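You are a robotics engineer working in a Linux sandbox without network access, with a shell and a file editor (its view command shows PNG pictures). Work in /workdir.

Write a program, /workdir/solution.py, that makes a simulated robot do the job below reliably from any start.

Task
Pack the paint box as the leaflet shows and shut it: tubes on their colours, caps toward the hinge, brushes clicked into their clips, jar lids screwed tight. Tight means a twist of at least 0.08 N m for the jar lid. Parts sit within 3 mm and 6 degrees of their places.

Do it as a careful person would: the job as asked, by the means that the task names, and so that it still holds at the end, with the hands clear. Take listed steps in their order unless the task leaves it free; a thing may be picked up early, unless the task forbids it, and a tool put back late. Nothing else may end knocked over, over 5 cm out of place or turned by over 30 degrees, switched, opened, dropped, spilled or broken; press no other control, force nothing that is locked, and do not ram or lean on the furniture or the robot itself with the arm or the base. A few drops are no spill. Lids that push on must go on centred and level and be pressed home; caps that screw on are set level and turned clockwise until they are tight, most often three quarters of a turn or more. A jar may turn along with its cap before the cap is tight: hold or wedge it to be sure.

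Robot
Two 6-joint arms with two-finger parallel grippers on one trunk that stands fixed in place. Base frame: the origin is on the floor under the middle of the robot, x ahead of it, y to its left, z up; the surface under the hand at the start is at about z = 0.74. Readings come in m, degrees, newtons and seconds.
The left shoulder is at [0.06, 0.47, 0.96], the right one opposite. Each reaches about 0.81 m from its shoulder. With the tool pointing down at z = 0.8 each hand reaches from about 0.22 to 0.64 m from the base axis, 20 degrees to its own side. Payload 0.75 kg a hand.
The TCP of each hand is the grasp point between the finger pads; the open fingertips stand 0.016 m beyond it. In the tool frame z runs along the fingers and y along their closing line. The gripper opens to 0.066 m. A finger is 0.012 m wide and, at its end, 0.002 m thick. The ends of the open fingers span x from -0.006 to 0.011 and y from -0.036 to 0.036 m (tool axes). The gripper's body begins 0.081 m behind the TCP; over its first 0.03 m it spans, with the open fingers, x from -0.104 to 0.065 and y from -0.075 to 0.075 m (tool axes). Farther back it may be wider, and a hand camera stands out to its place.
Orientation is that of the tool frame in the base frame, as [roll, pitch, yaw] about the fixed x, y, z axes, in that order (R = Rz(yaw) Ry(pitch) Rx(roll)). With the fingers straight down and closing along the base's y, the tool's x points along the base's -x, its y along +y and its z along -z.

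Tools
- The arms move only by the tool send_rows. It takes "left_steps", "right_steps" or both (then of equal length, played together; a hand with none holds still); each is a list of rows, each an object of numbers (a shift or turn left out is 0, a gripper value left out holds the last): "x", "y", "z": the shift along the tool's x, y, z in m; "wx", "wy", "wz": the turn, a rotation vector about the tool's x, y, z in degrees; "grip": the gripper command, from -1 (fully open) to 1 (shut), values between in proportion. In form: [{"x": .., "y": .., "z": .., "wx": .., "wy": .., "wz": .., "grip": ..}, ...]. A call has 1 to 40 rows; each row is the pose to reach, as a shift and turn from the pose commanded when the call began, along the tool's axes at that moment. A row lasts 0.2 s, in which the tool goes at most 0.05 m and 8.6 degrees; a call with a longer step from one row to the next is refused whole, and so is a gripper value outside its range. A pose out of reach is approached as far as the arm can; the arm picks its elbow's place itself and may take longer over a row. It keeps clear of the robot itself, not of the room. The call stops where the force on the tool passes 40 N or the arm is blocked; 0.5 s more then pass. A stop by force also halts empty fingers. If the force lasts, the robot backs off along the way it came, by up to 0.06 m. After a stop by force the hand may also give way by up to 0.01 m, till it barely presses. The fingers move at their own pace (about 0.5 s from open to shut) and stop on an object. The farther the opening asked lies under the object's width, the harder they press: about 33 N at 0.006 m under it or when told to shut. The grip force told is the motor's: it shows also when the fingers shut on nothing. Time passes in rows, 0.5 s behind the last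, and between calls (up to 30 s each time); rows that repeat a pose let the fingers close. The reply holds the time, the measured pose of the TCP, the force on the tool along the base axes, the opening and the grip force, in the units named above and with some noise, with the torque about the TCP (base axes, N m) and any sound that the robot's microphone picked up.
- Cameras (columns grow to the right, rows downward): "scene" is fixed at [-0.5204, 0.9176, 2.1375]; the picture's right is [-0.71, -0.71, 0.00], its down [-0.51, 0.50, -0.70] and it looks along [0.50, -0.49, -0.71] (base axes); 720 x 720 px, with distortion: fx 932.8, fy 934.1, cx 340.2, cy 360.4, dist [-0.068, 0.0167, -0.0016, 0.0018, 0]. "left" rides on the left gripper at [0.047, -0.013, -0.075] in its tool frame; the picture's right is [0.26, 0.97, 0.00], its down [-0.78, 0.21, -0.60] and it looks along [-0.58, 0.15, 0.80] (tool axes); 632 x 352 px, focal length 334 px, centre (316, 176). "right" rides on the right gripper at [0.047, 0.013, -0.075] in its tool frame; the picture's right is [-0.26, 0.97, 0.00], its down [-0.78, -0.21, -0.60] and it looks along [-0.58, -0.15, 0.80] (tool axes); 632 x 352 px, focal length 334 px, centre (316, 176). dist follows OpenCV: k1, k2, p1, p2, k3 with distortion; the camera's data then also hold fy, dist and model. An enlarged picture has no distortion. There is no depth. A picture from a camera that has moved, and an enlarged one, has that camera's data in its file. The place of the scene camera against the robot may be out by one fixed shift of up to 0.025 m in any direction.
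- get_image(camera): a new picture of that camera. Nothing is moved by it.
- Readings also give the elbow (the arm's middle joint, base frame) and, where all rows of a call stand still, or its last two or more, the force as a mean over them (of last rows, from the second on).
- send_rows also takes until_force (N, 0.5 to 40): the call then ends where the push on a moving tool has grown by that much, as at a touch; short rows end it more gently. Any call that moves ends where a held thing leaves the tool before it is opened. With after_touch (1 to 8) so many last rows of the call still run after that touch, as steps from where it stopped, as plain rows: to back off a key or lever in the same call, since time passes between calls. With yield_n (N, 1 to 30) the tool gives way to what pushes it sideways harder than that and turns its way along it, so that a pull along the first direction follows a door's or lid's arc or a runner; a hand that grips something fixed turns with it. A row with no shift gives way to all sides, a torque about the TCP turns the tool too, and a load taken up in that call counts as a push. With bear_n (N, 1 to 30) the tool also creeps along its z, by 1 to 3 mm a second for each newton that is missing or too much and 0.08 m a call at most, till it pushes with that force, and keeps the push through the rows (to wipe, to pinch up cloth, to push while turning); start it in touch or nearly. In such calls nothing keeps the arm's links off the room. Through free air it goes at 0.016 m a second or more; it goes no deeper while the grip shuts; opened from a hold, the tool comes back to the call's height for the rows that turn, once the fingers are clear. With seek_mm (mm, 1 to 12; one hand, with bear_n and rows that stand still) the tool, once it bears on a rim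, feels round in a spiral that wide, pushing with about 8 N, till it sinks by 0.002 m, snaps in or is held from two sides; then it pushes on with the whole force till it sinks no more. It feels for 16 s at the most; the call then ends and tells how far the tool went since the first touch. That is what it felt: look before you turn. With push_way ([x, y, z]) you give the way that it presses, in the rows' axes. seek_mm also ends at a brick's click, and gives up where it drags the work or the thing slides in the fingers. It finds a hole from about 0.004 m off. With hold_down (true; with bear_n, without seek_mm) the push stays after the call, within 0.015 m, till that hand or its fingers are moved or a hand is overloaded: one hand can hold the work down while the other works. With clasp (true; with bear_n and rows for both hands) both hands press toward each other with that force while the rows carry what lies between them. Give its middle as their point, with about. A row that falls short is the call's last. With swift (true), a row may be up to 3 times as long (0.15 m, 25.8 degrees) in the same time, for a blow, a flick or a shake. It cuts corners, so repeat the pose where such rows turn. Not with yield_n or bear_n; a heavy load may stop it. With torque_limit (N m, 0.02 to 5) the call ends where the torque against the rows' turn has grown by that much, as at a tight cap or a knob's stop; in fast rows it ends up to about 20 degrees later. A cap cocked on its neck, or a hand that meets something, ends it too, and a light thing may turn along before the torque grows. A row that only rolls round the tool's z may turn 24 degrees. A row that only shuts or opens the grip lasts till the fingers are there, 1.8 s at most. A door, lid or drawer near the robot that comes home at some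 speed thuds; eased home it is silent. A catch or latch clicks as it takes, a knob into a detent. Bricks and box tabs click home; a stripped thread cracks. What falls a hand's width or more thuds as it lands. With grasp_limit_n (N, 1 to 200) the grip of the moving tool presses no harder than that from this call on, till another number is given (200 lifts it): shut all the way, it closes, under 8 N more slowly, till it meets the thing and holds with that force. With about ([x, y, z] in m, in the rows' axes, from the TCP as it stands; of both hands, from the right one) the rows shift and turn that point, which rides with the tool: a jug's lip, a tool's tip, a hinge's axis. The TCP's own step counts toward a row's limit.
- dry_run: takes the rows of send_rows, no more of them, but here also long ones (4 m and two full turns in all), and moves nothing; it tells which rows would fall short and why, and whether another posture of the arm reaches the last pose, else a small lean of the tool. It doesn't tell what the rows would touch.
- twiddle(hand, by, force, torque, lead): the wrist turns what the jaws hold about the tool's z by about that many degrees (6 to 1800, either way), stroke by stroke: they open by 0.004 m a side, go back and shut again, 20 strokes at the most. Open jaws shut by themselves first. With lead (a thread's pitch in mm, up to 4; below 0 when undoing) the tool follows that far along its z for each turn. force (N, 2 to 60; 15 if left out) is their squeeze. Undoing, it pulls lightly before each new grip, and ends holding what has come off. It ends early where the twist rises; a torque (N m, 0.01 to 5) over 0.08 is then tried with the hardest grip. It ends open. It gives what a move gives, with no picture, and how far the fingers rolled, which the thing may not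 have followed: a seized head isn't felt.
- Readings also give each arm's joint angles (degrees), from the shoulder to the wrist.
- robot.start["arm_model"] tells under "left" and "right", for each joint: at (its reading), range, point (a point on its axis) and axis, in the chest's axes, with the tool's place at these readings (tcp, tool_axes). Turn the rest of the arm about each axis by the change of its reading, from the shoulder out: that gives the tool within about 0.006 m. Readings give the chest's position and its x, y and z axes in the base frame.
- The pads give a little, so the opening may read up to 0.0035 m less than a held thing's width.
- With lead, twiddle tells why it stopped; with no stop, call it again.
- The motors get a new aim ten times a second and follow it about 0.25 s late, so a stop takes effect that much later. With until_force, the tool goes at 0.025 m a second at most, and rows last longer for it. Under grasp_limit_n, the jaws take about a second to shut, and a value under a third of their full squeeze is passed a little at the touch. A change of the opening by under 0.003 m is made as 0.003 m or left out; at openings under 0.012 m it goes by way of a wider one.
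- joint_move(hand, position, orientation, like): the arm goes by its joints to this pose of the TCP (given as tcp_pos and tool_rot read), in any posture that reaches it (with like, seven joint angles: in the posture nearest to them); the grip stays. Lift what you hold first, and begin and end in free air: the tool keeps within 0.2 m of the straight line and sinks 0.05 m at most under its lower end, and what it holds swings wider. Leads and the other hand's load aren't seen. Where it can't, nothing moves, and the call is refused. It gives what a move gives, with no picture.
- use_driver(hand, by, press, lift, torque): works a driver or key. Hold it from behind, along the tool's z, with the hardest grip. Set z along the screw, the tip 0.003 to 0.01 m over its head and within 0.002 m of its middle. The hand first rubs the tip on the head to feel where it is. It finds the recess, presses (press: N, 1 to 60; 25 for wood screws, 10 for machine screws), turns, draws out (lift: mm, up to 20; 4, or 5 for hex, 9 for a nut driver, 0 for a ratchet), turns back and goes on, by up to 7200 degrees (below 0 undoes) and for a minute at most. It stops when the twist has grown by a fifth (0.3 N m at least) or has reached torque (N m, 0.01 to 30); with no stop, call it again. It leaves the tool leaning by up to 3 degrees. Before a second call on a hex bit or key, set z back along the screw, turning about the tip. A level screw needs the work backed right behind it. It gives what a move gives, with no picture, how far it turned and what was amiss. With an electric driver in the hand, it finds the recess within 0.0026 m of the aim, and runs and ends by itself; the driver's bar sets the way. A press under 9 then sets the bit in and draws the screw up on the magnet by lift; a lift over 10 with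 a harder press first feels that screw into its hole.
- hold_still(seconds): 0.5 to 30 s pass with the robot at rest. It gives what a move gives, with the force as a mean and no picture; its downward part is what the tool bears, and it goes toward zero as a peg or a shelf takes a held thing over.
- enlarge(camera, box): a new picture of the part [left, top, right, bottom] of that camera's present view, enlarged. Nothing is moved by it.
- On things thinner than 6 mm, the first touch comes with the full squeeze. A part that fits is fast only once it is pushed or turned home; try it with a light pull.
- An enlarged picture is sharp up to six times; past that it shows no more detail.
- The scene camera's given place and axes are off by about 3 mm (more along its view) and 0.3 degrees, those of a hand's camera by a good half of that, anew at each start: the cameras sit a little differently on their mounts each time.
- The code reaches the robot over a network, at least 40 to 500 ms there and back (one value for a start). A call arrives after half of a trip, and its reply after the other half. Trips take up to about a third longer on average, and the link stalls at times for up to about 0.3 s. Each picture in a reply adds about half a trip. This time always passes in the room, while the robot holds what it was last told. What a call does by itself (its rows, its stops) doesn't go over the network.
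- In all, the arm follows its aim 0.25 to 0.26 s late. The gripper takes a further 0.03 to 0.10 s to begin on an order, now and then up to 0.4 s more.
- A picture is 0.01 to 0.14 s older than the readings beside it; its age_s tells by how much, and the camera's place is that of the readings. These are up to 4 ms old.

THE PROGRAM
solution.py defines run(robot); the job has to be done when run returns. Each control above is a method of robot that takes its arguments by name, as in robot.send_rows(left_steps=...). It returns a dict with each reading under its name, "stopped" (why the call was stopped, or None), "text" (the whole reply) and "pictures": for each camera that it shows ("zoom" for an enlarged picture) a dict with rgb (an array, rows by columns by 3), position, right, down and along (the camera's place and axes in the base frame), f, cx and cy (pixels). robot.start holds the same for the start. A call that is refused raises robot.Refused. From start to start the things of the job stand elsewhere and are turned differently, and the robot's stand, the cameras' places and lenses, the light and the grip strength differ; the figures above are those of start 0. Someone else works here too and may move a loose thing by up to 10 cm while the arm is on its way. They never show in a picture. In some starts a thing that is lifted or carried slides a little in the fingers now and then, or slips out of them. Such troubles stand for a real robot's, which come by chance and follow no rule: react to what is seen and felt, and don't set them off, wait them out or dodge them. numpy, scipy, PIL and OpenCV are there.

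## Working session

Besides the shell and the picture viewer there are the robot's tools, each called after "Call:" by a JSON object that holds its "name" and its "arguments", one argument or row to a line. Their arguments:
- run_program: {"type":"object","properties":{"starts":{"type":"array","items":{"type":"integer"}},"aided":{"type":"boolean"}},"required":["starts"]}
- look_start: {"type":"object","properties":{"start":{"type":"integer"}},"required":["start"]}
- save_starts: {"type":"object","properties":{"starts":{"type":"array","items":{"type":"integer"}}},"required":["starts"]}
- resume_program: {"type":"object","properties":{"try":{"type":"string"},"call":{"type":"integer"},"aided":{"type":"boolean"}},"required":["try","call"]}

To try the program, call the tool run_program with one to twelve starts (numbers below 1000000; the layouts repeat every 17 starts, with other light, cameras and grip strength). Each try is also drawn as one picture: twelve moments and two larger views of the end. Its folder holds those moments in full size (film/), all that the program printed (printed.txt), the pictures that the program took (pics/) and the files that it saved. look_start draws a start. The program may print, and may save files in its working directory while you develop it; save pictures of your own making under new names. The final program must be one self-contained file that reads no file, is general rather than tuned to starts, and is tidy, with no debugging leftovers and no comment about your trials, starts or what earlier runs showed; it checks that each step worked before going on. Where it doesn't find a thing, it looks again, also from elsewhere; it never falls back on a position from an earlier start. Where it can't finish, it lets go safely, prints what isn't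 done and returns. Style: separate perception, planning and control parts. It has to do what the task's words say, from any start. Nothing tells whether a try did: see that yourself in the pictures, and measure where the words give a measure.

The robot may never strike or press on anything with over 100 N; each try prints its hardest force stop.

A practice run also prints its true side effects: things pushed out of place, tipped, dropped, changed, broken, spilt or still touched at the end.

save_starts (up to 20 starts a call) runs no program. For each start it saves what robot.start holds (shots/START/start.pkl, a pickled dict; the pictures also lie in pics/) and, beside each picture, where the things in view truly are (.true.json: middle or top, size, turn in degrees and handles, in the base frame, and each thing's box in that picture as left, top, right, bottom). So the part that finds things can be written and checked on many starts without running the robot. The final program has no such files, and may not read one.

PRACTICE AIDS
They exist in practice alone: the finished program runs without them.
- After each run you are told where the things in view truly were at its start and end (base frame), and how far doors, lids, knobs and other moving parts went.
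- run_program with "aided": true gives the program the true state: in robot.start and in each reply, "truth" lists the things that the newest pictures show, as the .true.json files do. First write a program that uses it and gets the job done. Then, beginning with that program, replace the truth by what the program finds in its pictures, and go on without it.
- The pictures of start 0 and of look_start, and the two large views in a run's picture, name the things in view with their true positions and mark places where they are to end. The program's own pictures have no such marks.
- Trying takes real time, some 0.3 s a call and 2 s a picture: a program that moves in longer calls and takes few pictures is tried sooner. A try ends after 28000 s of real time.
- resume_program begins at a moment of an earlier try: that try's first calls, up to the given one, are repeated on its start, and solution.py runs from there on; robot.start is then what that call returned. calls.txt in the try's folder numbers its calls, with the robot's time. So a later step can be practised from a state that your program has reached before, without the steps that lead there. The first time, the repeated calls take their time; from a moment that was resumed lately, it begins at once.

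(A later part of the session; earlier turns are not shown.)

```bash
cd /workdir; cat src/60_job.py
```

```text
# ======================================================================================
# The job
# ======================================================================================

PARKED = {"left": np.array([30.0, -22, 112, 0, 90, 0]), "right": np.array([-30.0, -22, 112, 0, 90, 0])}
TWIST = 0.15
NUDGES = ((0, 0), (0, 0), (1.3, 0), (-1.3, 0), (0, 1.1), (0, -1.1), (2.3, 0), (-2.3, 0))


class Worker:
    """Getting about and looking round."""

    def __init__(self, robot):
        self.link, self.world = Link(robot), World()
        self.calibration = self.world.calibration
        self.eyes = Eyes(self.link, self.world)
        self.arms = {side: Arm(self.link, side, self.calibration) for side in SIDES}

    def travel(self, arm, tool, opening=None):
        """Takes an arm by a free way to a true pose, with the other arm out of the way."""
        other = self.arms[SIDES[arm.side == "left"]]
        if other.joints[0] * OUTWARD[other.side] < -8 and abs(tool[1, 3]) < 400:
            self.park(other)
        hand = hand_balls(max(arm.opening, opening or 0))
        if arm.load is not None:
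            hand, opening = with_load(hand, arm.load, arm.held), None
        way = route(arm.side, joints_at(arm.side, arm.tool), joints_at(arm.side, tool), hand, solids_of(self.world, arm.load))
        arm.follow([self.calibration.joints(arm.side, tool_at(arm.side, joints)) for joints in way], opening)

    def park(self, arm):
        if np.abs(arm.joints - PARKED[arm.side]).max() > 6:
            self.travel(arm, tool_at(arm.side, PARKED[arm.side]))

    def look_at(self, points, distance, sides=SIDES, used=None):
        """A view of the points by the hand that sees them best, from elsewhere than the views used so far."""
        used = {side: [] for side in SIDES} if used is None else used
        solids = solids_of(self.world)
        options = [(*viewpoint(side, self.eyes.masks[side], points, distance, self.arms[side].joints, self.world, solids,
                               used[side]), side) for side in sides]
        tool, _, side = max(options, key=lambda option: option[1])
        if tool is None:
            raise Trouble("no hand can look there")
        used[side].append(joints_at(side, tool))
        self.travel(self.arms[side], tool, WIDE)
        return self.eyes.hand_view(side)

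    def box_points(self):
        return apply(self.world.box.pose, grid((-140, -70, 0, 70, 140), (-100, -50, 0, 50, 100), (20,)))

    def get_ready(self):
        """Lifts the hands clear, finds the box, and calibrates each hand on its fingers and on the box."""
        for arm in self.arms.values():
            arm.set_aim()
            raised, parked = arm.joints - (0, 18, 0, 0, 0, 0), PARKED[arm.side]
            arm.follow([raised, np.r_[raised[0], parked[1:5] - (0, 8, 0, 0), raised[5]], parked], WIDE)
        self.eyes.find_box()
        for side in SIDES:
            used, sights, mounted = {side: []}, 0, self.eyes.calibrate_mount(side)
            for distance in (380, 340, 300, 360, 260, 320, 380):
                view = self.look_at(self.box_points(), distance, [side], used)
                if not mounted:
                    mounted = self.eyes.calibrate_mount(side)
                    continue
                if self.eyes.see_box(view):
                    sights += 1
                    self.eyes.see_bare_table(view)
                if sights == 4:
                    break
            if sights < 2:
                raise Trouble(f"the {side} hand doesn't find the box")
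            self.park(self.arms[side])
            self.eyes.find_box()

    def survey(self, wanted, views=8):
        """Looks over the table with the fixed camera, then with the hands at what is least seen,
        till the wanted things are found and little is unseen."""
        world, used = self.world, {side: [] for side in SIDES}
        world.unseen = world.on_table(CELLS).astype(float)
        for thing in world.known():
            world.put(thing, thing.pose, thing.doubt)
        for arm in self.arms.values():
            self.park(arm)
        for y in (290, -290):
            self.eyes.take_stock(self.eyes.scene_view((480, y), 330))
        for _ in range(views):
            world.unseen[footprint_distance(BOX, world.box.pose, CELLS) < 0] = 0
            need = ndimage.gaussian_filter(world.unseen, 60 / CELL, mode="constant")
            if need.max() < 0.3 and all(thing.doubt < 15 for thing in wanted):
                return
            side = min(SIDES, key=lambda s: self.arms[s].joints[0] * OUTWARD[s])
            near = need * np.where(CELLS[..., 1] * OUTWARD[side] > 0, 1.6, 1)
            middle = CELLS[np.unravel_index(near.argmax(), need.shape)]
            apart = norm(CELLS - middle)
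            cells = CELLS[(apart < 190) & (world.unseen >= 0.25 * world.unseen[apart < 90].max())]
            world.unseen[apart < 90] *= 0.4
            points = at_level(cells[::len(cells) // 60 + 1], TABLE)
            self.eyes.take_stock(self.look_at(points, 380, [SIDES[int(middle[1] < 0)]], used))

    def locate(self, thing):
        """Makes sure of a thing's place: by looks at where it was, then into the box, then all over the table."""
        world, eyes, used = self.world, self.eyes, {side: [] for side in SIDES}
        for spread, distance in ((1, 250), (2.5, 360), (None, 300), (0, 0), (None, 280), (1, 280), (1.5, 320)):
            spot = thing.last if thing.pose is None else thing.pose
            if thing.doubt < (15 if thing.in_box is None else 8):
                return
            if spread == 0:
                self.survey([thing])
            elif spot is not None:
                in_box = spread is None and thing.pose is None
                points = self.box_points() if in_box else spot[:3, 3] + (spread or 1) * grid(*[(-50, 0, 50)] * 2, (0,))
                view = self.look_at(points, distance, used=used)
                box_shows = eyes.see_box(view)
                if thing.pose is None or not eyes.see(view, thing):
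                    world.put(thing, None)
                    if not eyes.seek(view, thing) and box_shows:
                        eyes.seek_in_box(view, thing)
        if thing.pose is None:
            raise Trouble(f"the {thing} is not to be found")

    def hover(self, arm, tool, opening=None):
        """Takes an arm to a pose given in the box's frame, and follows if the box is moved meanwhile."""
        for _ in range(3):
            self.travel(arm, self.world.box.pose @ tool, opening)
            before = self.world.box.pose
            if not self.eyes.find_box():
                return
            if not is_near(before, self.world.box.pose, 12, 4):
                break
        raise Trouble("the box has been moved")

    def fix_box(self):
        """Takes a good look at the box after it has been moved."""
        used = {side: [] for side in SIDES}
        if not any(self.eyes.see_box(self.look_at(self.box_points(), far, used=used)) for far in (320, 360, 280)):
            raise Trouble("no hand finds the box")


class Handler(Worker):
    """Taking things, putting them down, and moving the box."""

    def first_within_reach(self, ways, skip=0):
        """The first of the ways, after so many, for which the robot's own body leaves room."""
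        ways = list(itertools.islice(ways, skip + 1)) if skip else ways
        for way in itertools.islice(reversed(ways) if skip else ways, 10):
            tool = way.thing.pose @ way.grasp.tool
            if tool[0, 3] > 295 or self.arms[way.side].can_reach(tool):
                return way
        return None

    def come_in(self, arm, thing, grasp):
        """Brings the open fingers round a thing, by two looks."""
        planned = thing.pose
        self.travel(arm, backed(planned @ grasp.tool, BACK), grasp.opening)
        for back in (28, 0):
            view = self.eyes.hand_view(arm.side)
            if thing.in_box is not None:
                self.eyes.see_box(view)
            if not self.eyes.see(view, thing):
                self.world.put(thing, None)
                raise Trouble(f"the {thing} is not where it was")
            if not is_near(planned, thing.pose, 15, 12):
                raise Trouble(f"the {thing} lies otherwise than planned")
            arm.settle(backed(thing.pose @ grasp.tool, back), within=1.2)

    def take(self, way):
        """Grips a thing and lifts it."""
        arm, thing, grasp, manner = self.arms[way.side], way.thing, way.grasp, MANNERS[way.thing.kind]
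        self.come_in(arm, thing, grasp)
        arm.load, arm.held, arm.width, arm.origin = thing, inverse(grasp.tool), grasp.width, thing.pose
        self.world.put_in_hand(thing, thing.pose)
        arm.grip(0, manner.force)
        off = apply(inverse(arm.tool) @ thing.pose, manner.point) - apply(arm.held, manner.point)
        arm.held = shifted(arm.held, off * (1, 0, 1))
        if arm.holds:
            arm.move(shifted(arm.tool, Z * LIFT), step=14)
        if not arm.holds:
            raise Trouble(f"the {thing} is not in the hand")

    def look_past_load(self, arm, at_box=True):
        """Checks how the thing sits in the fingers, and gives the box's pose as this hand sees it."""
        if not arm.holds:
            raise Trouble(f"the {arm.load} has left the hand")
        self.world.put_in_hand(arm.load, arm.tool @ arm.held)
        view = self.eyes.hand_view(arm.side)
        box = view.box if at_box and self.eyes.see_box(view) else self.world.box.pose
        held = self.eyes.see_held(view, arm.load, arm.held)
        if held is not None:
            arm.held = held
        return box

    def let_go(self, arm):
        """Opens a little and gives the thing that was held."""
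        thing, frame = arm.load, arm.tool @ arm.held
        arm.release(MANNERS[thing.kind].parting)
        arm.load = None
        self.world.put(thing, frame, 7)
        return thing

    def draw_back(self, arm, thing):
        """Takes the hand clear and looks where the thing has come to lie."""
        arm.move(backed(arm.tool, 22), step=8)
        arm.move(backed(arm.tool, BACK - 22), opening=min(WIDE, arm.width + 30))
        view = self.eyes.hand_view(arm.side)
        if thing.in_box is not None:
            self.eyes.see_box(view)
        if not self.eyes.see(view, thing):
            thing.doubt = 15

    def set_down(self, arm, goal):
        self.travel(arm, shifted(goal @ inverse(arm.held), Z * HOVER))
        self.look_past_load(arm, at_box=False)
        tool = goal @ inverse(arm.held)
        arm.move(shifted(tool, Z * 10))
        arm.move(tool, step=5, free=False)
        self.draw_back(arm, self.let_go(arm))

    def set_aside(self, thing, box_poses, skip=0):
        way = self.first_within_reach(ways_aside(self.world, thing, box_poses), skip)
        if way is None:
            raise Trouble(f"there is no way to move the {thing}")
        self.take(way)
        self.set_down(self.arms[way.side], way.goal)

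    def bring_box(self):
        """Clears the box's way and draws it, hold by hold, to where both hands can work in it."""
        for _ in range(16):
            if is_handy(self.world):
                return
            way, path, in_way = plan_drag(self.world)
            if in_way:
                self.locate(in_way[0])
                self.set_aside(in_way[0], path)
            else:
                self.drag(way)
                self.fix_box()
        raise Trouble("the box doesn't come to hand")

    def drag(self, way):
        arm, grasp, world = self.arms[way.side], way.grasp, self.world
        self.travel(arm, backed(world.box.pose @ grasp.tool, BACK), grasp.opening)
        for back in (28, 0):
            if self.eyes.find_box():
                return
            self.eyes.see_box(self.eyes.hand_view(arm.side))
            arm.settle(backed(world.box.pose @ grasp.tool, back), within=1.2)
        arm.grip(0, 200)
        if abs(arm.opening - grasp.width) > 5:
            raise Trouble("the hand has missed the box")
        tips = apply(grasp.tool, PAD)
        for goal in way.goal + way.goal[-1:] * 3:
            slip = inverse(world.box.pose) @ arm.tool @ inverse(grasp.tool)
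            spot, twist = apply(slip, tips), yaw_of(slip)
            tool = goal @ level_pose(*spot[:2], tips[2], twist) @ pose(-tips) @ grasp.tool
            arrived = goal is way.goal[-1] and is_near(world.box.pose, goal, 6, 2.5)
            if arrived or abs(twist) > 36 or norm(spot - tips) > 18 or joint_room(joints_at(arm.side, tool)) < 0:
                break
            arm.move(tool, step=14, free=False)
            guess = arm.tool @ inverse(tool) @ goal
            self.eyes.find_box(level_pose(*guess[:2, 3], TABLE, yaw_of(guess)))
        slip = inverse(world.box.pose) @ arm.tool @ inverse(grasp.tool)
        tool = world.box.pose @ pose((*(apply(slip, tips) - tips)[:2], 0)) @ grasp.tool
        arm.move(tool, step=10, free=False)
        arm.grip(grasp.opening)
        arm.move(backed(arm.tool, BACK), step=14)
        self.eyes.find_box()

    def withdraw(self, arm):
        """Takes a hand out from among the things, along its axis or upward, whichever the joints allow."""
        if arm.load is None:
            arm.grip(min(WIDE, arm.opening + 8))
        tools = [backed(arm.tool, LIFT), shifted(arm.tool, Z * 40)][arm.load is not None:]
        tools = [tool for tool in tools if joint_room(joints_at(arm.side, tool)) > -3]
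        if tools:
            arm.move(tools[0], step=10, free=False)
        else:
            arm.follow([np.clip(arm.joints - (0, 6, 0, 0, 0, 0), JOINT_LOW, JOINT_HIGH)], step=15, free=False)

    def recover(self):
        """After trouble: draws the hands back, and puts down what they still hold."""
        for arm in self.arms.values():
            if arm.load is not None and not arm.holds:
                self.world.put_in_hand(arm.load, arm.tool @ arm.held)
                self.world.put(arm.load, None)
                arm.load = None
            if solids_of(self.world, arm.load).clearance(arm_balls(arm.side, arm.joints, hand_balls(arm.opening))) < 25:
                self.withdraw(arm)
            arm.set_aim()
        self.eyes.find_box()
        for arm in self.arms.values():
            if arm.load is not None:
                self.set_down(arm, self.place_for_load(arm))

    def place_for_load(self, arm):
        """Where the held thing came from, if that was outside the box and is still free; else a free spot."""
        world, thing = self.world, arm.load
        if footprint_distance(OPEN_BOX, world.box.pose, apply(arm.origin, thing.shape.corners)[:, :2]).min() > 5:
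            return arm.origin
        grasp = Grasp(inverse(arm.held), arm.width, arm.width, 0)
        way = next(ways_aside(world, thing, [world.box.pose], [(arm.side, grasp)]), None)
        return free_poses(world, thing, [arm.side], [world.box.pose])[0] if way is None else way.goal


class Packer(Handler):
    """The steps of the leaflet."""

    def attempt(self, step, *arguments, tries=6):
        """Repeats a step, with a recovery after each trouble, till it tells that it has worked."""
        for count in range(tries):
            try:
                if any(arm.load for arm in self.arms.values()):
                    self.recover()
                if step(*arguments, count):
                    return True
            except Trouble as trouble:
                print(f"Trying anew: {trouble}.")
                for _ in range(3):
                    with contextlib.suppress(Trouble):
                        self.recover()
                        break
        return False

    def pack(self, thing, count):
        """Takes a thing to its seat, by way of a better spot on the table if no grasp suits both ends."""
        self.bring_box()
        self.locate(thing)
        if thing.kind == "brush" or not in_seat(thing):
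            way = self.first_within_reach(ways_to_seat(self.world, thing), count // 2)
            if way is None:
                self.set_aside(thing, [self.world.box.pose], count // 2)
                return False
            self.take(way)
            self.insert(self.arms[way.side], way.goal)
        if thing.kind != "brush":
            thing.packed = in_seat(thing) or not self.unseated([thing], 2)
        return thing.packed

    def insert(self, arm, seat):
        """Lines the held thing up over its seat by looks, lowers it in, and lets go. A brush has to click."""
        thing, manner, clicked = arm.load, MANNERS[arm.load.kind], Listener(self.link, "snap")
        self.hover(arm, shifted(seat @ inverse(arm.held), Z * HOVER))
        for count, nudge in enumerate(NUDGES):
            for height in (manner.entry + 7, manner.entry)[count > 0:]:
                tool = self.look_past_load(arm) @ seat @ inverse(arm.held)
                tool = shifted(tool, tool[:3, :2] @ nudge * (1, 1, 0))
                arm.settle(shifted(tool, Z * height))
            if self.lower(arm, tool):
                break
            self.calibration.loosen_box(1, 0.3)
            arm.move(shifted(tool, Z * (manner.entry + 7)), step=8)
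        else:
            raise Trouble(f"the {thing} doesn't go in")
        self.let_go(arm)
        if thing.kind == "brush":
            try:
                self.click_in(arm, thing, clicked)
            finally:
                thing.packed = clicked()
        self.draw_back(arm, thing)

    def lower(self, arm, tool):
        """Whether the held thing goes down into its seat. It is tried gently first, as it may meet a rim."""
        kind = arm.load.kind
        probe, end, give = {"tube": (3, 0, 3), "brush": (0, 0, 2.8), "lid": (1, -1, 3)}.get(kind, (7.5, 0, 1.9))
        arm.move(shifted(tool, Z * probe), step=4, free=False)
        if (apply(arm.tool, PAD) - apply(tool, PAD))[2] > probe + give:
            return False
        if kind == "tube":
            arm.settle(shifted(tool, Z * 2), within=1.2, tries=2)
        if end < probe:
            arm.move(shifted(tool, Z * end), step=3, free=False)
        return True

    def click_in(self, arm, brush, clicked):
        """Presses a brush that lies in its clips with the tips of the nearly shut fingers."""
        if clicked():
            return
        top = apply(self.world.box.pose @ brush.seat, Z * BRUSH_RADIUS[brush.colour])
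        touch = shifted(arm.tool, top - apply(arm.tool, PAD))
        arm.move(backed(arm.tool, 16), step=8)
        arm.grip(3)
        arm.settle(shifted(touch, Z * 7), within=1.0)
        arm.move(shifted(touch, -Z * 1.5), step=4, free=False)
        arm.press((6, 12, 18, 24, 30), lambda: clicked() or not is_near(arm.tool, touch, 6, 8))

    def unseated(self, parts, looks):
        """Those of the parts that aren't seen in their seats in so many good looks; their poses are in doubt then."""
        used = {side: [] for side in SIDES}
        for _ in range(looks):
            if parts:
                points = [apply(self.world.box.pose @ part.seat, part.shape.half * grid((-1, 1), (-1, 1), (1,)))
                          for part in parts]
                view = self.look_at(np.concatenate(points), 200 if len(parts) == 1 else 250, used=used)
                if self.eyes.see_box(view):
                    parts = [part for part in parts if not self.eyes.finds_seated(view, part)]
        for part in parts:
            part.packed, part.doubt = False, 15
        return parts

    def screw(self, lid, count):
        """Turns a lid on its jar, stroke by stroke, till it is down and takes the twist."""
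        if count and self.unseated([lid], 3) and not self.pack(lid, count):
            return False
        for stroke in range(5):
            side, grasp = plan_screwing(self.world, lid)
            arm = self.arms[side]
            self.come_in(arm, lid, grasp)
            arm.grip(0, 9 if stroke < 3 else 13)
            if abs(arm.opening - grasp.width) > 4:
                raise Trouble("the hand has missed the lid")
            first_spin = arm.joints[5]
            resisted = arm.twist(LAST_SPIN, TWIST)
            self.world.put(lid, shifted(lid.pose, Z * THREAD_PITCH * (first_spin - arm.joints[5]) / 360), 5)
            arm.release(9)
            arm.move(backed(arm.tool, 45), step=10, free=False)
            arm.set_aim()
            if resisted:
                view = self.eyes.hand_view(side)
                lid.tight = self.eyes.see_box(view) and self.eyes.is_down(view, lid)
                if lid.tight:
                    break
        return lid.tight

    def inspect(self, count):
        """Looks into the box once more; what isn't seen in its seat counts as not packed."""
        world = self.world
        self.eyes.find_box()
        open_jars = [jar for jar, lid in zip(world.jars, world.lids) if not lid.packed]
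        self.unseated([part for part in world.tubes + [world.tin] + open_jars + world.lids if part.packed], 4)
        return True

    def shut(self, count):
        """Eases the box's lid down by its edge and presses it home."""
        self.eyes.see_cover()
        if self.world.cover:
            self.bring_box()
            self.fix_box()
            self.ease_down(*plan_shutting(self.world))
            self.eyes.see_cover()
        if self.world.cover:
            return False
        self.eyes.find_box()
        side, tool = plan_press(self.world)
        arm = self.arms[side]
        tool = inverse(self.world.box.pose) @ tool
        self.hover(arm, backed(tool, 40), 0)
        tool = self.world.box.pose @ tool
        arm.move(tool, step=8, free=False)
        arm.press((8, 16, 25), Listener(self.link, "click"))
        arm.move(backed(tool, BACK), free=False)
        return True

    def ease_down(self, side, choice):
        arm, tools = self.arms[side], shutting_tools(np.eye(4), *choice)
        self.hover(arm, tools[0], SHUTTING[0][2])
        for tool, (angle, _, opening, _) in zip(tools[1:], SHUTTING[1:]):
            arm.move(self.world.box.pose @ tool, opening=opening, step=14, free=angle == COVER_OPEN)

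    def do_job(self):
        """Goes through the leaflet, and gives the list of what is left undone."""
        world = self.world
        if not self.attempt(self.begin, tries=3):
            return ["the box was not found, so nothing is packed"]
        for _ in range(2):
            for group in (world.tubes, world.brushes, [world.tin] + world.jars, world.lids):
                for part in group * 2:
                    if not part.packed:
                        self.attempt(self.pack, part, tries=4)
                    if part.kind == "lid" and part.packed and not part.tight:
                        self.attempt(self.screw, part, tries=3)
            self.attempt(self.inspect, tries=2)
            undone = [f"the {part} is not in its place" for part in world.parts if not part.packed]
            undone += ["a jar lid is not tight" for lid in world.lids if not lid.tight]
            if not undone:
                return [] if self.attempt(self.shut, tries=4) else ["the box is not shut"]
        return undone + ["the box is not shut"]

    def begin(self, count):
        self.get_ready()
        self.survey(self.world.parts)
        return True

    def stand_down(self):
        """Lets go of what the hands still hold and takes them clear."""
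        if any(arm.load for arm in self.arms.values()):
            with contextlib.suppress(Trouble):
                self.recover()
        for arm in self.arms.values():
            with contextlib.suppress(Trouble):
                self.park(arm)


class Listener:
    """Tells whether a sound has come since it began to listen."""

    def __init__(self, link, word):
        self.sounds, self.first, self.word = link.sounds, len(link.sounds), word

    def __call__(self):
        return any(self.word in sound for sound in self.sounds[self.first:])


def run(robot):
    packer = Packer(robot)
    undone = packer.do_job()
    packer.stand_down()
    print("Not done: " + "; ".join(undone) + "." if undone else "The paint box is packed and shut.")
```

```bash
cd /workdir; cat src/45_ways.py
```

```text
@dataclass
class Manner:
    """How a kind of part is held: where, how deep and how hard, the play of the open fingers on taking it
    and on letting go, how high over its seat it is lined up, and the turns of the hand that will do."""
    point: tuple
    depth: float
    force: float
    play: float
    parting: float
    entry: float
    yaws: tuple
    pitches: tuple
    rolls: tuple = (0,)


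def both_ways(*angles):
    return (0,) + tuple(s * angle for angle in angles for s in (1, -1))


MANNERS = {
    "tube": Manner((0, 8, 0), 3.0, 8, 17, 4, 14, (90, 270), both_ways(12, 24, 35, 46), both_ways(8, 16, 22, 29)),
    "brush": Manner((0, 0, 0), 2.5, 200, 17, 8, 11, (0, 180), both_ways(15, 25, 34, 42), both_ways(8, 14, 20)),
    "tin": Manner((0, 0, 9.5), 3.0, 20, 16, 5, 14.5, (0, 90, 180, 270), both_ways(8, 16, 25, 35)),
    "jar": Manner((0, 0, 0), 3.0, 20, 18, 6, 14.5, (0, 90, 180, 270), both_ways(8, 16, 25, 35)),
    "lid": Manner((0, 0, 0), 1.5, 15, 18, 10, 5, tuple(range(0, 360, 30)), both_ways(12, 24, 35))}
HOVER, BACK, LIFT = 44.0, 70.0, 55.0


@dataclass(eq=False)
class Grasp:
    """The tool's pose in a thing's frame, the width between the pads, the opening to come with, and a cost."""
    tool: np.ndarray
    width: float
    opening: float
    cost: float


@dataclass
class Way:
    """Which hand takes a thing how, and where it goes: to a pose in the box's frame, or to one on the table."""
    thing: Thing
    side: str
    grasp: Grasp
    goal: np.ndarray


def tool_on(point, depth, yaw, pitch=0, roll=0):
    """The tool with its fingertips so deep beyond a point."""
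    return pose(point, turn(Z * yaw) @ turn(X * roll) @ turn(Y * pitch) @ DOWN) @ pose(Z * depth - PAD)


def backed(tool, distance):
    return tool @ pose(-Z * distance)


def grasps_of(thing):
    manner, grasps = MANNERS[thing.kind], []
    for yaw in manner.yaws:
        across = turn(Z * yaw)[:, 1]
        width = 2 * float(99 - thing.shape.cast(manner.point + 99 * across, -across[None])[0][0])
        for pitch, roll in itertools.product(manner.pitches, manner.rolls):
            cost = (pitch / 20) ** 2 + (roll / 14) ** 2 + 2.0 * (thing.kind == "brush" and yaw == 180)
            depth = manner.depth - abs(roll) / 30 - abs(pitch) / 25
            tool = tool_on(manner.point, depth, yaw, pitch, roll)
            grasps.append(Grasp(tool, width, min(WIDE, width + manner.play - abs(roll) / 4), cost))
            grasps.append(Grasp(tool, width, width + 6, cost + 9))
    return grasps


def strain(side, tools, hand, solids, graze=0.8):
    """What speaks against the arm's going through these poses; infinite if it can't."""
    joints = []
    for tool in tools:
        joints.append(joints_at(side, tool))
        if joint_room(joints[-1]) < 0.5 or np.abs(joints[-1] - joints[max(len(joints) - 2, 0)]).max() > 70:
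            return math.inf
    room = min(solids.clearance(arm_balls(side, each, hand), 3.0) for each in joints)
    return math.inf if room < -graze else 2.0 * (3 - room) + 0.6 * max(0.0, 10 - min(map(joint_room, joints)))


def taking_strain(side, thing, frame, grasp, solids):
    tool = frame @ grasp.tool
    near_robot = max(0.0, 275 - frame[0, 3]) * (tool[0, 2] + 0.6) / 4
    tools = (backed(tool, BACK), tool, shifted(tool, Z * LIFT))
    return near_robot + strain(side, tools, hand_balls(grasp.opening), solids, 2.0 if thing.in_box is None else 0.8)


def putting_strain(side, thing, frame, grasp, solids):
    tool = frame @ grasp.tool
    hand = hand_balls(grasp.width + MANNERS[thing.kind].parting / 3)
    return strain(side, (shifted(tool, Z * HOVER), tool, backed(tool, LIFT)), hand, solids)


def cheapest_first(options, further_cost):
    """Goes through (cost, option) pairs by total cost; the further cost is worked out only when it is needed."""
    waiting = []
    for index, (cost, option) in enumerate(sorted(options, key=first_of) + [(math.inf, None)]):
        while waiting and waiting[0][0] <= cost:
            yield heapq.heappop(waiting)[2]
        if option is not None and (total := cost + further_cost(option)) < math.inf:
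            heapq.heappush(waiting, (total, index, option))


def seats_of(thing):
    """The poses in the box that will do for a thing, each with a cost. A brush is round, so it may be rolled."""
    if thing.kind == "brush":
        return [(abs(roll) / 1.5, thing.seat @ pose(rotation=turn(X * roll))) for roll in both_ways(10, 20, 30)]
    return [(0, thing.seat @ level_pose(0, 0, 0, yaw)) for yaw in np.arange(0, 360, max(thing.period, 45))]


def ways_to_seat(world, thing, from_here=True):
    """The ways to put a thing into its seat, the best first; from here: those that can take it where it lies."""
    solids = solids_of(world, thing, detailed=True)

    @functools.cache
    def taking(side, grasp):
        return taking_strain(side, thing, thing.pose, grasp, solids) if from_here else 0.0

    def further_cost(way):
        cost = taking(way.side, way.grasp)
        if cost < math.inf:
            cost += putting_strain(way.side, thing, world.box.pose @ way.goal, way.grasp, solids)
        return cost

    choices = itertools.product(SIDES, grasps_of(thing), seats_of(thing))
    return cheapest_first([(grasp.cost + cost, Way(thing, side, grasp, seat)) for side, grasp, (cost, seat) in choices],
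                          further_cost)


def takings(world, thing):
    """The hands and grasps that can take a thing where it lies, the best first."""
    solids = solids_of(world, thing, detailed=True)
    return cheapest_first([(grasp.cost, (side, grasp)) for side in SIDES for grasp in grasps_of(thing)],
                          lambda option: taking_strain(option[0], thing, thing.pose, option[1], solids))


def free_poses(world, thing, sides, box_poses):
    """Poses on bare table, clear of the box at all these poses, those within easy reach of the hands first."""
    room = ndimage.distance_transform_edt(world.on_table(CELLS) & ~world.clutter) * CELL
    for shape, frame in [(other.shape, other.pose) for other in world.known(thing)] + [(OPEN_BOX, b) for b in box_poses]:
        room = np.minimum(room, footprint_distance(shape, frame, CELLS))
    places = grid(np.arange(290, 680, 20), np.arange(-600, 601, 20), np.arange(0, 360, 30))
    probes = grid(*(np.linspace(-half, half, 2 + int(half / 12)) for half in thing.shape.half[:2])) @ (1, 1j)
    probes = (places[:, :2] @ (1, 1j))[:, None] + np.exp(1j * np.radians(places[:, 2:])) * probes
    cells = (np.array([probes.real, probes.imag]) - CELLS[0, 0, :, None, None]) / CELL
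    room = ndimage.map_coordinates(room, cells, order=1).min(1)
    cost = 0.15 * norm(places[:, :2] - world.box.pose[:2, 3]) + 4 * np.maximum(45 - room, 0)
    cost += sum(np.abs(norm(places[:, :2] - SHOULDER[side][:2]) - 400) ** 2 / 120 for side in sides)
    best = [k for k in np.argsort(cost) if room[k] > 22]
    return [level_pose(x, y, TABLE + thing.height, yaw) for x, y, yaw in places[best[:120] + best[120:1500:7]]]


def ways_aside(world, thing, box_poses, holds=None):
    """Ways to a free spot from where the thing can go to its seat once the box is at the last of these poses."""
    later = world.with_box_at(box_poses[-1])
    twin = later.parts[world.parts.index(thing)]
    solids, solids_later = solids_of(world, thing, detailed=True), solids_of(later, twin, detailed=True)
    onward = list(itertools.islice(ways_to_seat(later, twin, from_here=False), 16))

    @functools.cache
    def goals(side):
        return free_poses(world, thing, (side, onward[0].side if onward else side), box_poses)

    @functools.cache
    def leads_on(side, index):
        return not onward or any(taking_strain(way.side, thing, goals(side)[index], way.grasp, solids_later) < 6
                                 for way in onward)

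    for side, grasp in itertools.islice(holds or takings(world, thing), 16):
        costs = ((putting_strain(side, thing, goal, grasp, solids), index) for index, goal in enumerate(goals(side)))
        index = next((index for cost, index in costs if cost < 7.5 and leads_on(side, index)), None)
        if index is not None:
            yield Way(thing, side, grasp, goals(side)[index])


def cut_off(world, box):
    """The loose parts that can be taken now but not with the box at that pose."""
    later = world.with_box_at(box)
    return [part for part, twin in zip(world.parts, later.parts) if twin.pose is not None and twin.in_box is None
            and not any(takings(later, twin)) and any(takings(world, part))]


# The box is worked on where both hands reach all over it, with its hinge away from the robot.
HANDY_Y, HANDY_YAW = (-20.0, 0.0, 20.0, 40.0, 60.0, 80.0, 100.0, 120.0), -90.0
SWEPT = Shape([block((-148, 148), (-132, 138), (0, 1), "wood")])


def handy_x(world):
    return max(355.0, world.edge + 100) + np.array([0.0, 15.0])


def jar_reach(box):
    """How far the right arm has to reach for the farther jar."""
    return max(norm(apply(box, (x, y, 0))[:2] - SHOULDER["right"][:2]) for x, y, _ in POCKETS[:2])


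def is_handy(world):
    (near, far), box = handy_x(world), world.box.pose
    return (near - 14 < box[0, 3] < far + 12 and HANDY_Y[0] - 10 < box[1, 3] < HANDY_Y[-1] + 10
            and abs(wrap(yaw_of(box) - HANDY_YAW)) < 6 and jar_reach(box) < 580)


def box_path(corners):
    """Poses of the box, a small step apart, through (x, y, yaw) corners."""
    path = [corners[0]]
    for start, end in itertools.pairwise(np.array(corners)):
        count = math.ceil(max(norm((end - start)[:2]) / 35, abs(end[2] - start[2]) / 18))
        path += list(np.linspace(start, end, count + 1)[1:])
    return [level_pose(x, y, TABLE, yaw) for x, y, yaw in path]


def box_paths(world):
    """Paths that bring the box to hand and touch nothing but parts, each with its cost and the parts in its way."""
    start = (*world.box.pose[:2, 3], yaw_of(world.box.pose))
    short = wrap(HANDY_YAW - start[2])
    fixed = np.concatenate([apply(thing.pose, grid(*(np.linspace(-half, half, 7) for half in thing.shape.half[:2]), (0,)))
                            for thing in [world.rest] + world.brushes if thing.pose is not None and thing.in_box is None]
                           + [np.full((1, 3), 1e4)])[:, :2]
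    tall = np.r_[CELLS[world.clutter & ~ndimage.binary_erosion(world.clutter)][::3], grid((165,), np.arange(-400, 400, 20))]
    loose = [part for part in world.known(world.rest, *world.brushes) if part.in_box is None]
    probes = np.array([apply(part.pose, part.shape.half * np.c_[grid((-1, 1), (-1, 0, 1)), np.zeros(6)])[:, :2]
                       for part in loose]).reshape(-1, 6, 2)
    known = {}

    def room(frame):
        key = frame.round(3).tobytes()
        if key not in known:
            known[key] = np.r_[min(footprint_distance(SWEPT, frame, fixed).min(), footprint_distance(OPEN_BOX, frame, tall).min()),
                               footprint_distance(SWEPT, frame, probes).min(1)]
        return known[key]

    options = []
    pivots = [start[:2]] + list(itertools.product(handy_x(world)[0] + np.arange(35, 180, 35), range(-60, 190, 40)))
    for (x, y), angle in itertools.product(itertools.product(handy_x(world), HANDY_Y), {short, short - math.copysign(360, short)}):
        end = (x, y, start[2] + angle)
        if jar_reach(level_pose(x, y, TABLE, HANDY_YAW)) > 565:
            continue
        ways = [[start, end]] * (abs(angle) < 100)
        ways += [[start, (*pivot, start[2]), (*pivot, end[2]), end] for pivot in pivots if abs(angle) < 230]
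        for corners in ways:
            path = box_path(corners)
            rooms = np.array([room(frame) for frame in path])
            wanted = np.minimum(20, rooms[0, 0] - 3 + 4 * np.arange(len(path)))
            if (rooms[:, 0] >= wanted).all():
                in_way = [part for part, left in zip(loose, rooms[1:, 1:].min(0) - np.minimum(rooms[0, 1:] - 2, 18)) if left < 0]
                cost = len(path) + 3 * len(in_way) + abs(y - 35) / 15 + max(0, 40 - rooms[1:, 0].min()) / 5
                options.append((cost, path, in_way))
    return sorted(options, key=first_of)


def box_grasps():
    """Holds on the box: across the two dividers of a slot, or on a wall."""
    spots = [((x, y, 14), 3.5, 90, 36, abs(x - 7) / 50 + abs(y + 16) / 50) for x in SLOT_X[1:6] for y in (-16, -65)]
    spots += [((x, y, 29), 5, 90, 8, 5) for x, y in ((-144, 0), (-144, -70), (-144, 60), (144, -20), (144, -75), (144, 50))]
    spots += [((x, -106.5, 29), 3, 0, 8, 5) for x in (-90, 0, 90)]
    return [Grasp(tool_on(point, depth, yaw + flip, pitch), width, width + 15, cost + (pitch / 20) ** 2)
            for point, depth, yaw, width, cost in spots for flip in (0, 180) for pitch in both_ways(15, 30, 42)]


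def plan_drag(world):
    """How to move the box next: a way whose goal is the part of a path that its hold is good for,
    the whole path, and the parts that lie on it."""
    solids, verdicts = {}, {}

    def holds_on(side, grasp, before, frame):
        """The hand leads the box in a turn, as the pads give way."""
        place = frame.round(2).tobytes()
        key = (side, id(grasp), before.round(2).tobytes(), place)
        if place not in solids:
            solids[place] = solids_of(world.with_box_at(frame), detailed=True)
        if key not in verdicts:
            lead = np.clip(2 * wrap(yaw_of(frame) - yaw_of(before)), -28, 28)
            tool, tips = frame @ grasp.tool, apply(frame @ grasp.tool, PAD)
            tools = (before @ grasp.tool, tool, level_pose(*tips, lead) @ pose(-tips) @ tool)
            verdicts[key] = keeps_up(side, tools, solids[place])
        return verdicts[key]

    now, holds = solids_of(world, detailed=True), []
    for side, grasp in itertools.product(SIDES, box_grasps()):
        tool = world.box.pose @ grasp.tool
        cost = grasp.cost + strain(side, (backed(tool, BACK), tool), hand_balls(grasp.opening), now) / 3
        if cost < math.inf and keeps_up(side, (tool, tool), now) and apply(tool, PAD)[0] > 275:
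            holds.append((cost, side, grasp))
    best = (math.inf, None)
    paths = box_paths(world)
    for (cost, path, in_way), (more, side, grasp) in itertools.product(paths[:8] + paths[8:200:8], sorted(holds, key=first_of)):
        count = 1
        while cost + more < best[0] and count < len(path) and holds_on(side, grasp, *path[count - 1:count + 1]):
            count += 1
        total = cost + more + 5 * (count < len(path)) + 0.6 * (len(path) - count)
        if count >= min(3, len(path)) and total < best[0]:
            best = (total, (Way(world.box, side, grasp, path[1:count]), path, in_way))
    if best[1] is None:
        raise Trouble("there is no way to bring the box to hand")
    way, path, in_way = best[1]
    return way, path, in_way or cut_off(world, path[-1])


def keeps_up(side, tools, solids):
    """Whether the arm can go on through these poses with room to spare above the fingers."""
    joints = np.array([joints_at(side, tool) for tool in tools])
    if min(map(joint_room, joints[1:])) < 3 or np.abs(np.diff(joints, axis=0)).max() > 60 or tools[-1][0, 3] < 275:
        return False
    upper = hand_balls(WIDE)[hand_balls(WIDE)[:, 2] < -45]
    return all(solids.clearance(arm_balls(side, each, upper), 15.0) >= 15 for each in joints[1:])


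FIRST_SPIN, LAST_SPIN = -158.0, 154.0


def plan_screwing(world, lid):
    """The hand and the grasp, with the wrist wound back, that turn a lid on its jar by the wrist alone."""
    solids, options = solids_of(world, lid, detailed=True), []
    for side in SIDES:
        spin = joints_at(side, lid.pose @ tool_on((0, 0, 0), 0, 0))[5]
        grasps = [Grasp(tool_on((0, 0, 0), 0.5, spin - goal) @ pose(2 * X), 34, 46, 0)
                  for goal in np.linspace(FIRST_SPIN, LAST_SPIN, 9)]
        tools = [backed(lid.pose @ grasps[0].tool, BACK)] + [lid.pose @ grasp.tool for grasp in grasps]
        cost = strain(side, tools, hand_balls(40), solids) + norm(lid.pose[:3, 3] - SHOULDER[side]) / 30
        options.append((cost, side, grasps[0]))
    cost, side, grasp = min(options, key=first_of)
    if cost == math.inf:
        raise Trouble("no hand can turn the lid there")
    return side, grasp


# As the lid comes down one finger bears its side edge. Each step has the lid's angle, how far that
# fingertip reaches past the edge, the opening, and the gap between the edge and that finger.
SHUTTING = ((105, -45, 62, 18), (105, -15, 62, 18), (105, 17, 62, 18), (105, 17, 38, 7), (97, 16, 38, 0),
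            (86, 16, 38, 0), (75, 16, 40, 0), (64, 16, 46, 0), (50, 16, 56, 0), (35, 16, 60, 0), (20, 16, 62, 0),
            (11, 15, 62, 0), (6.5, 12, 62, 0), (3.4, 9, 62, 0), (2, 6, 62, 0), (1.1, 3.5, 62, 0),
            (0.6, 1, 62, 0), (0.4, -2, 62, 0), (0.4, -7, 62, 0), (0.8, -45, 62, 0))


def shutting_tools(box, edge, radius, slant, flip):
    """The tool's poses for the steps that ease the lid down by its left (-1) or right (1) edge."""
    tools, along = [], box[:3, :3] @ turn(Y * edge * slant) @ -Z
    for angle, reach, opening, play in SHUTTING:
        cover = box @ cover_at(angle)
        up = unit(np.cross(along, cover[:3, 1])) * -edge
        up *= np.sign(up @ cover[:3, 2])
        tips = apply(cover, (edge * BOX_HALF[0], HINGE[1] - radius, RIM)) + up * (opening / 2 - play) + along * reach
        tools.append(pose(tips, np.c_[np.cross(flip * up, along), flip * up, along]) @ pose(-PAD))
    return tools


def plan_press(world):
    """The hand and the pose with which shut fingers touch the box's lid behind its catch."""
    solids = solids_of(world, *world.parts, detailed=True)
    options = []
    for side, yaw, pitch in itertools.product(SIDES, range(0, 360, 45), both_ways(12, 24)):
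        tool = world.box.pose @ tool_on((0, -88, 61), 0, yaw, pitch)
        cost = strain(side, (backed(tool, BACK), backed(tool, 6)), hand_balls(0), solids)
        away = max(0.0, 290 - tool[0, 3]) * (tool[0, 2] + 0.6) / 4
        options.append((cost + (pitch / 15) ** 2 + away + norm(tool[:3, 3] - SHOULDER[side]) / 40, side, tool))
    cost, side, tool = min(options, key=first_of)
    if cost == math.inf:
        raise Trouble("no hand can press the lid home")
    return side, tool


def plan_shutting(world):
    """The hand and the choices for shutting_tools that suit the arm best."""
    bare, options = world.with_box_at(world.box.pose), []
    upper = hand_balls(WIDE)[hand_balls(WIDE)[:, 2] < -20]
    solids = {}
    for bare.cover, *_ in SHUTTING:
        solids[bare.cover] = solids_of(bare, detailed=True)
    for side, *choice in itertools.product(SIDES, (-1, 1), (195, 175, 150), (45, 38, 52), (1, -1)):
        joints = np.array([joints_at(side, tool) for tool in shutting_tools(world.box.pose, *choice)])
        range_left = min(map(joint_room, joints))
        if range_left > 0 and np.abs(np.diff(joints, axis=0)).max() < 60:
            room = min(solids[step[0]].clearance(arm_balls(side, each, upper), 8.0) for step, each in zip(SHUTTING, joints))
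            options.append((min(range_left, 10) + 2 * room + choice[1] / 10 - abs(choice[2] - 45) / 4, side, choice))
    if not options:
        raise Trouble("no hand can bring the lid down")
    return max(options, key=first_of)[1:]
```

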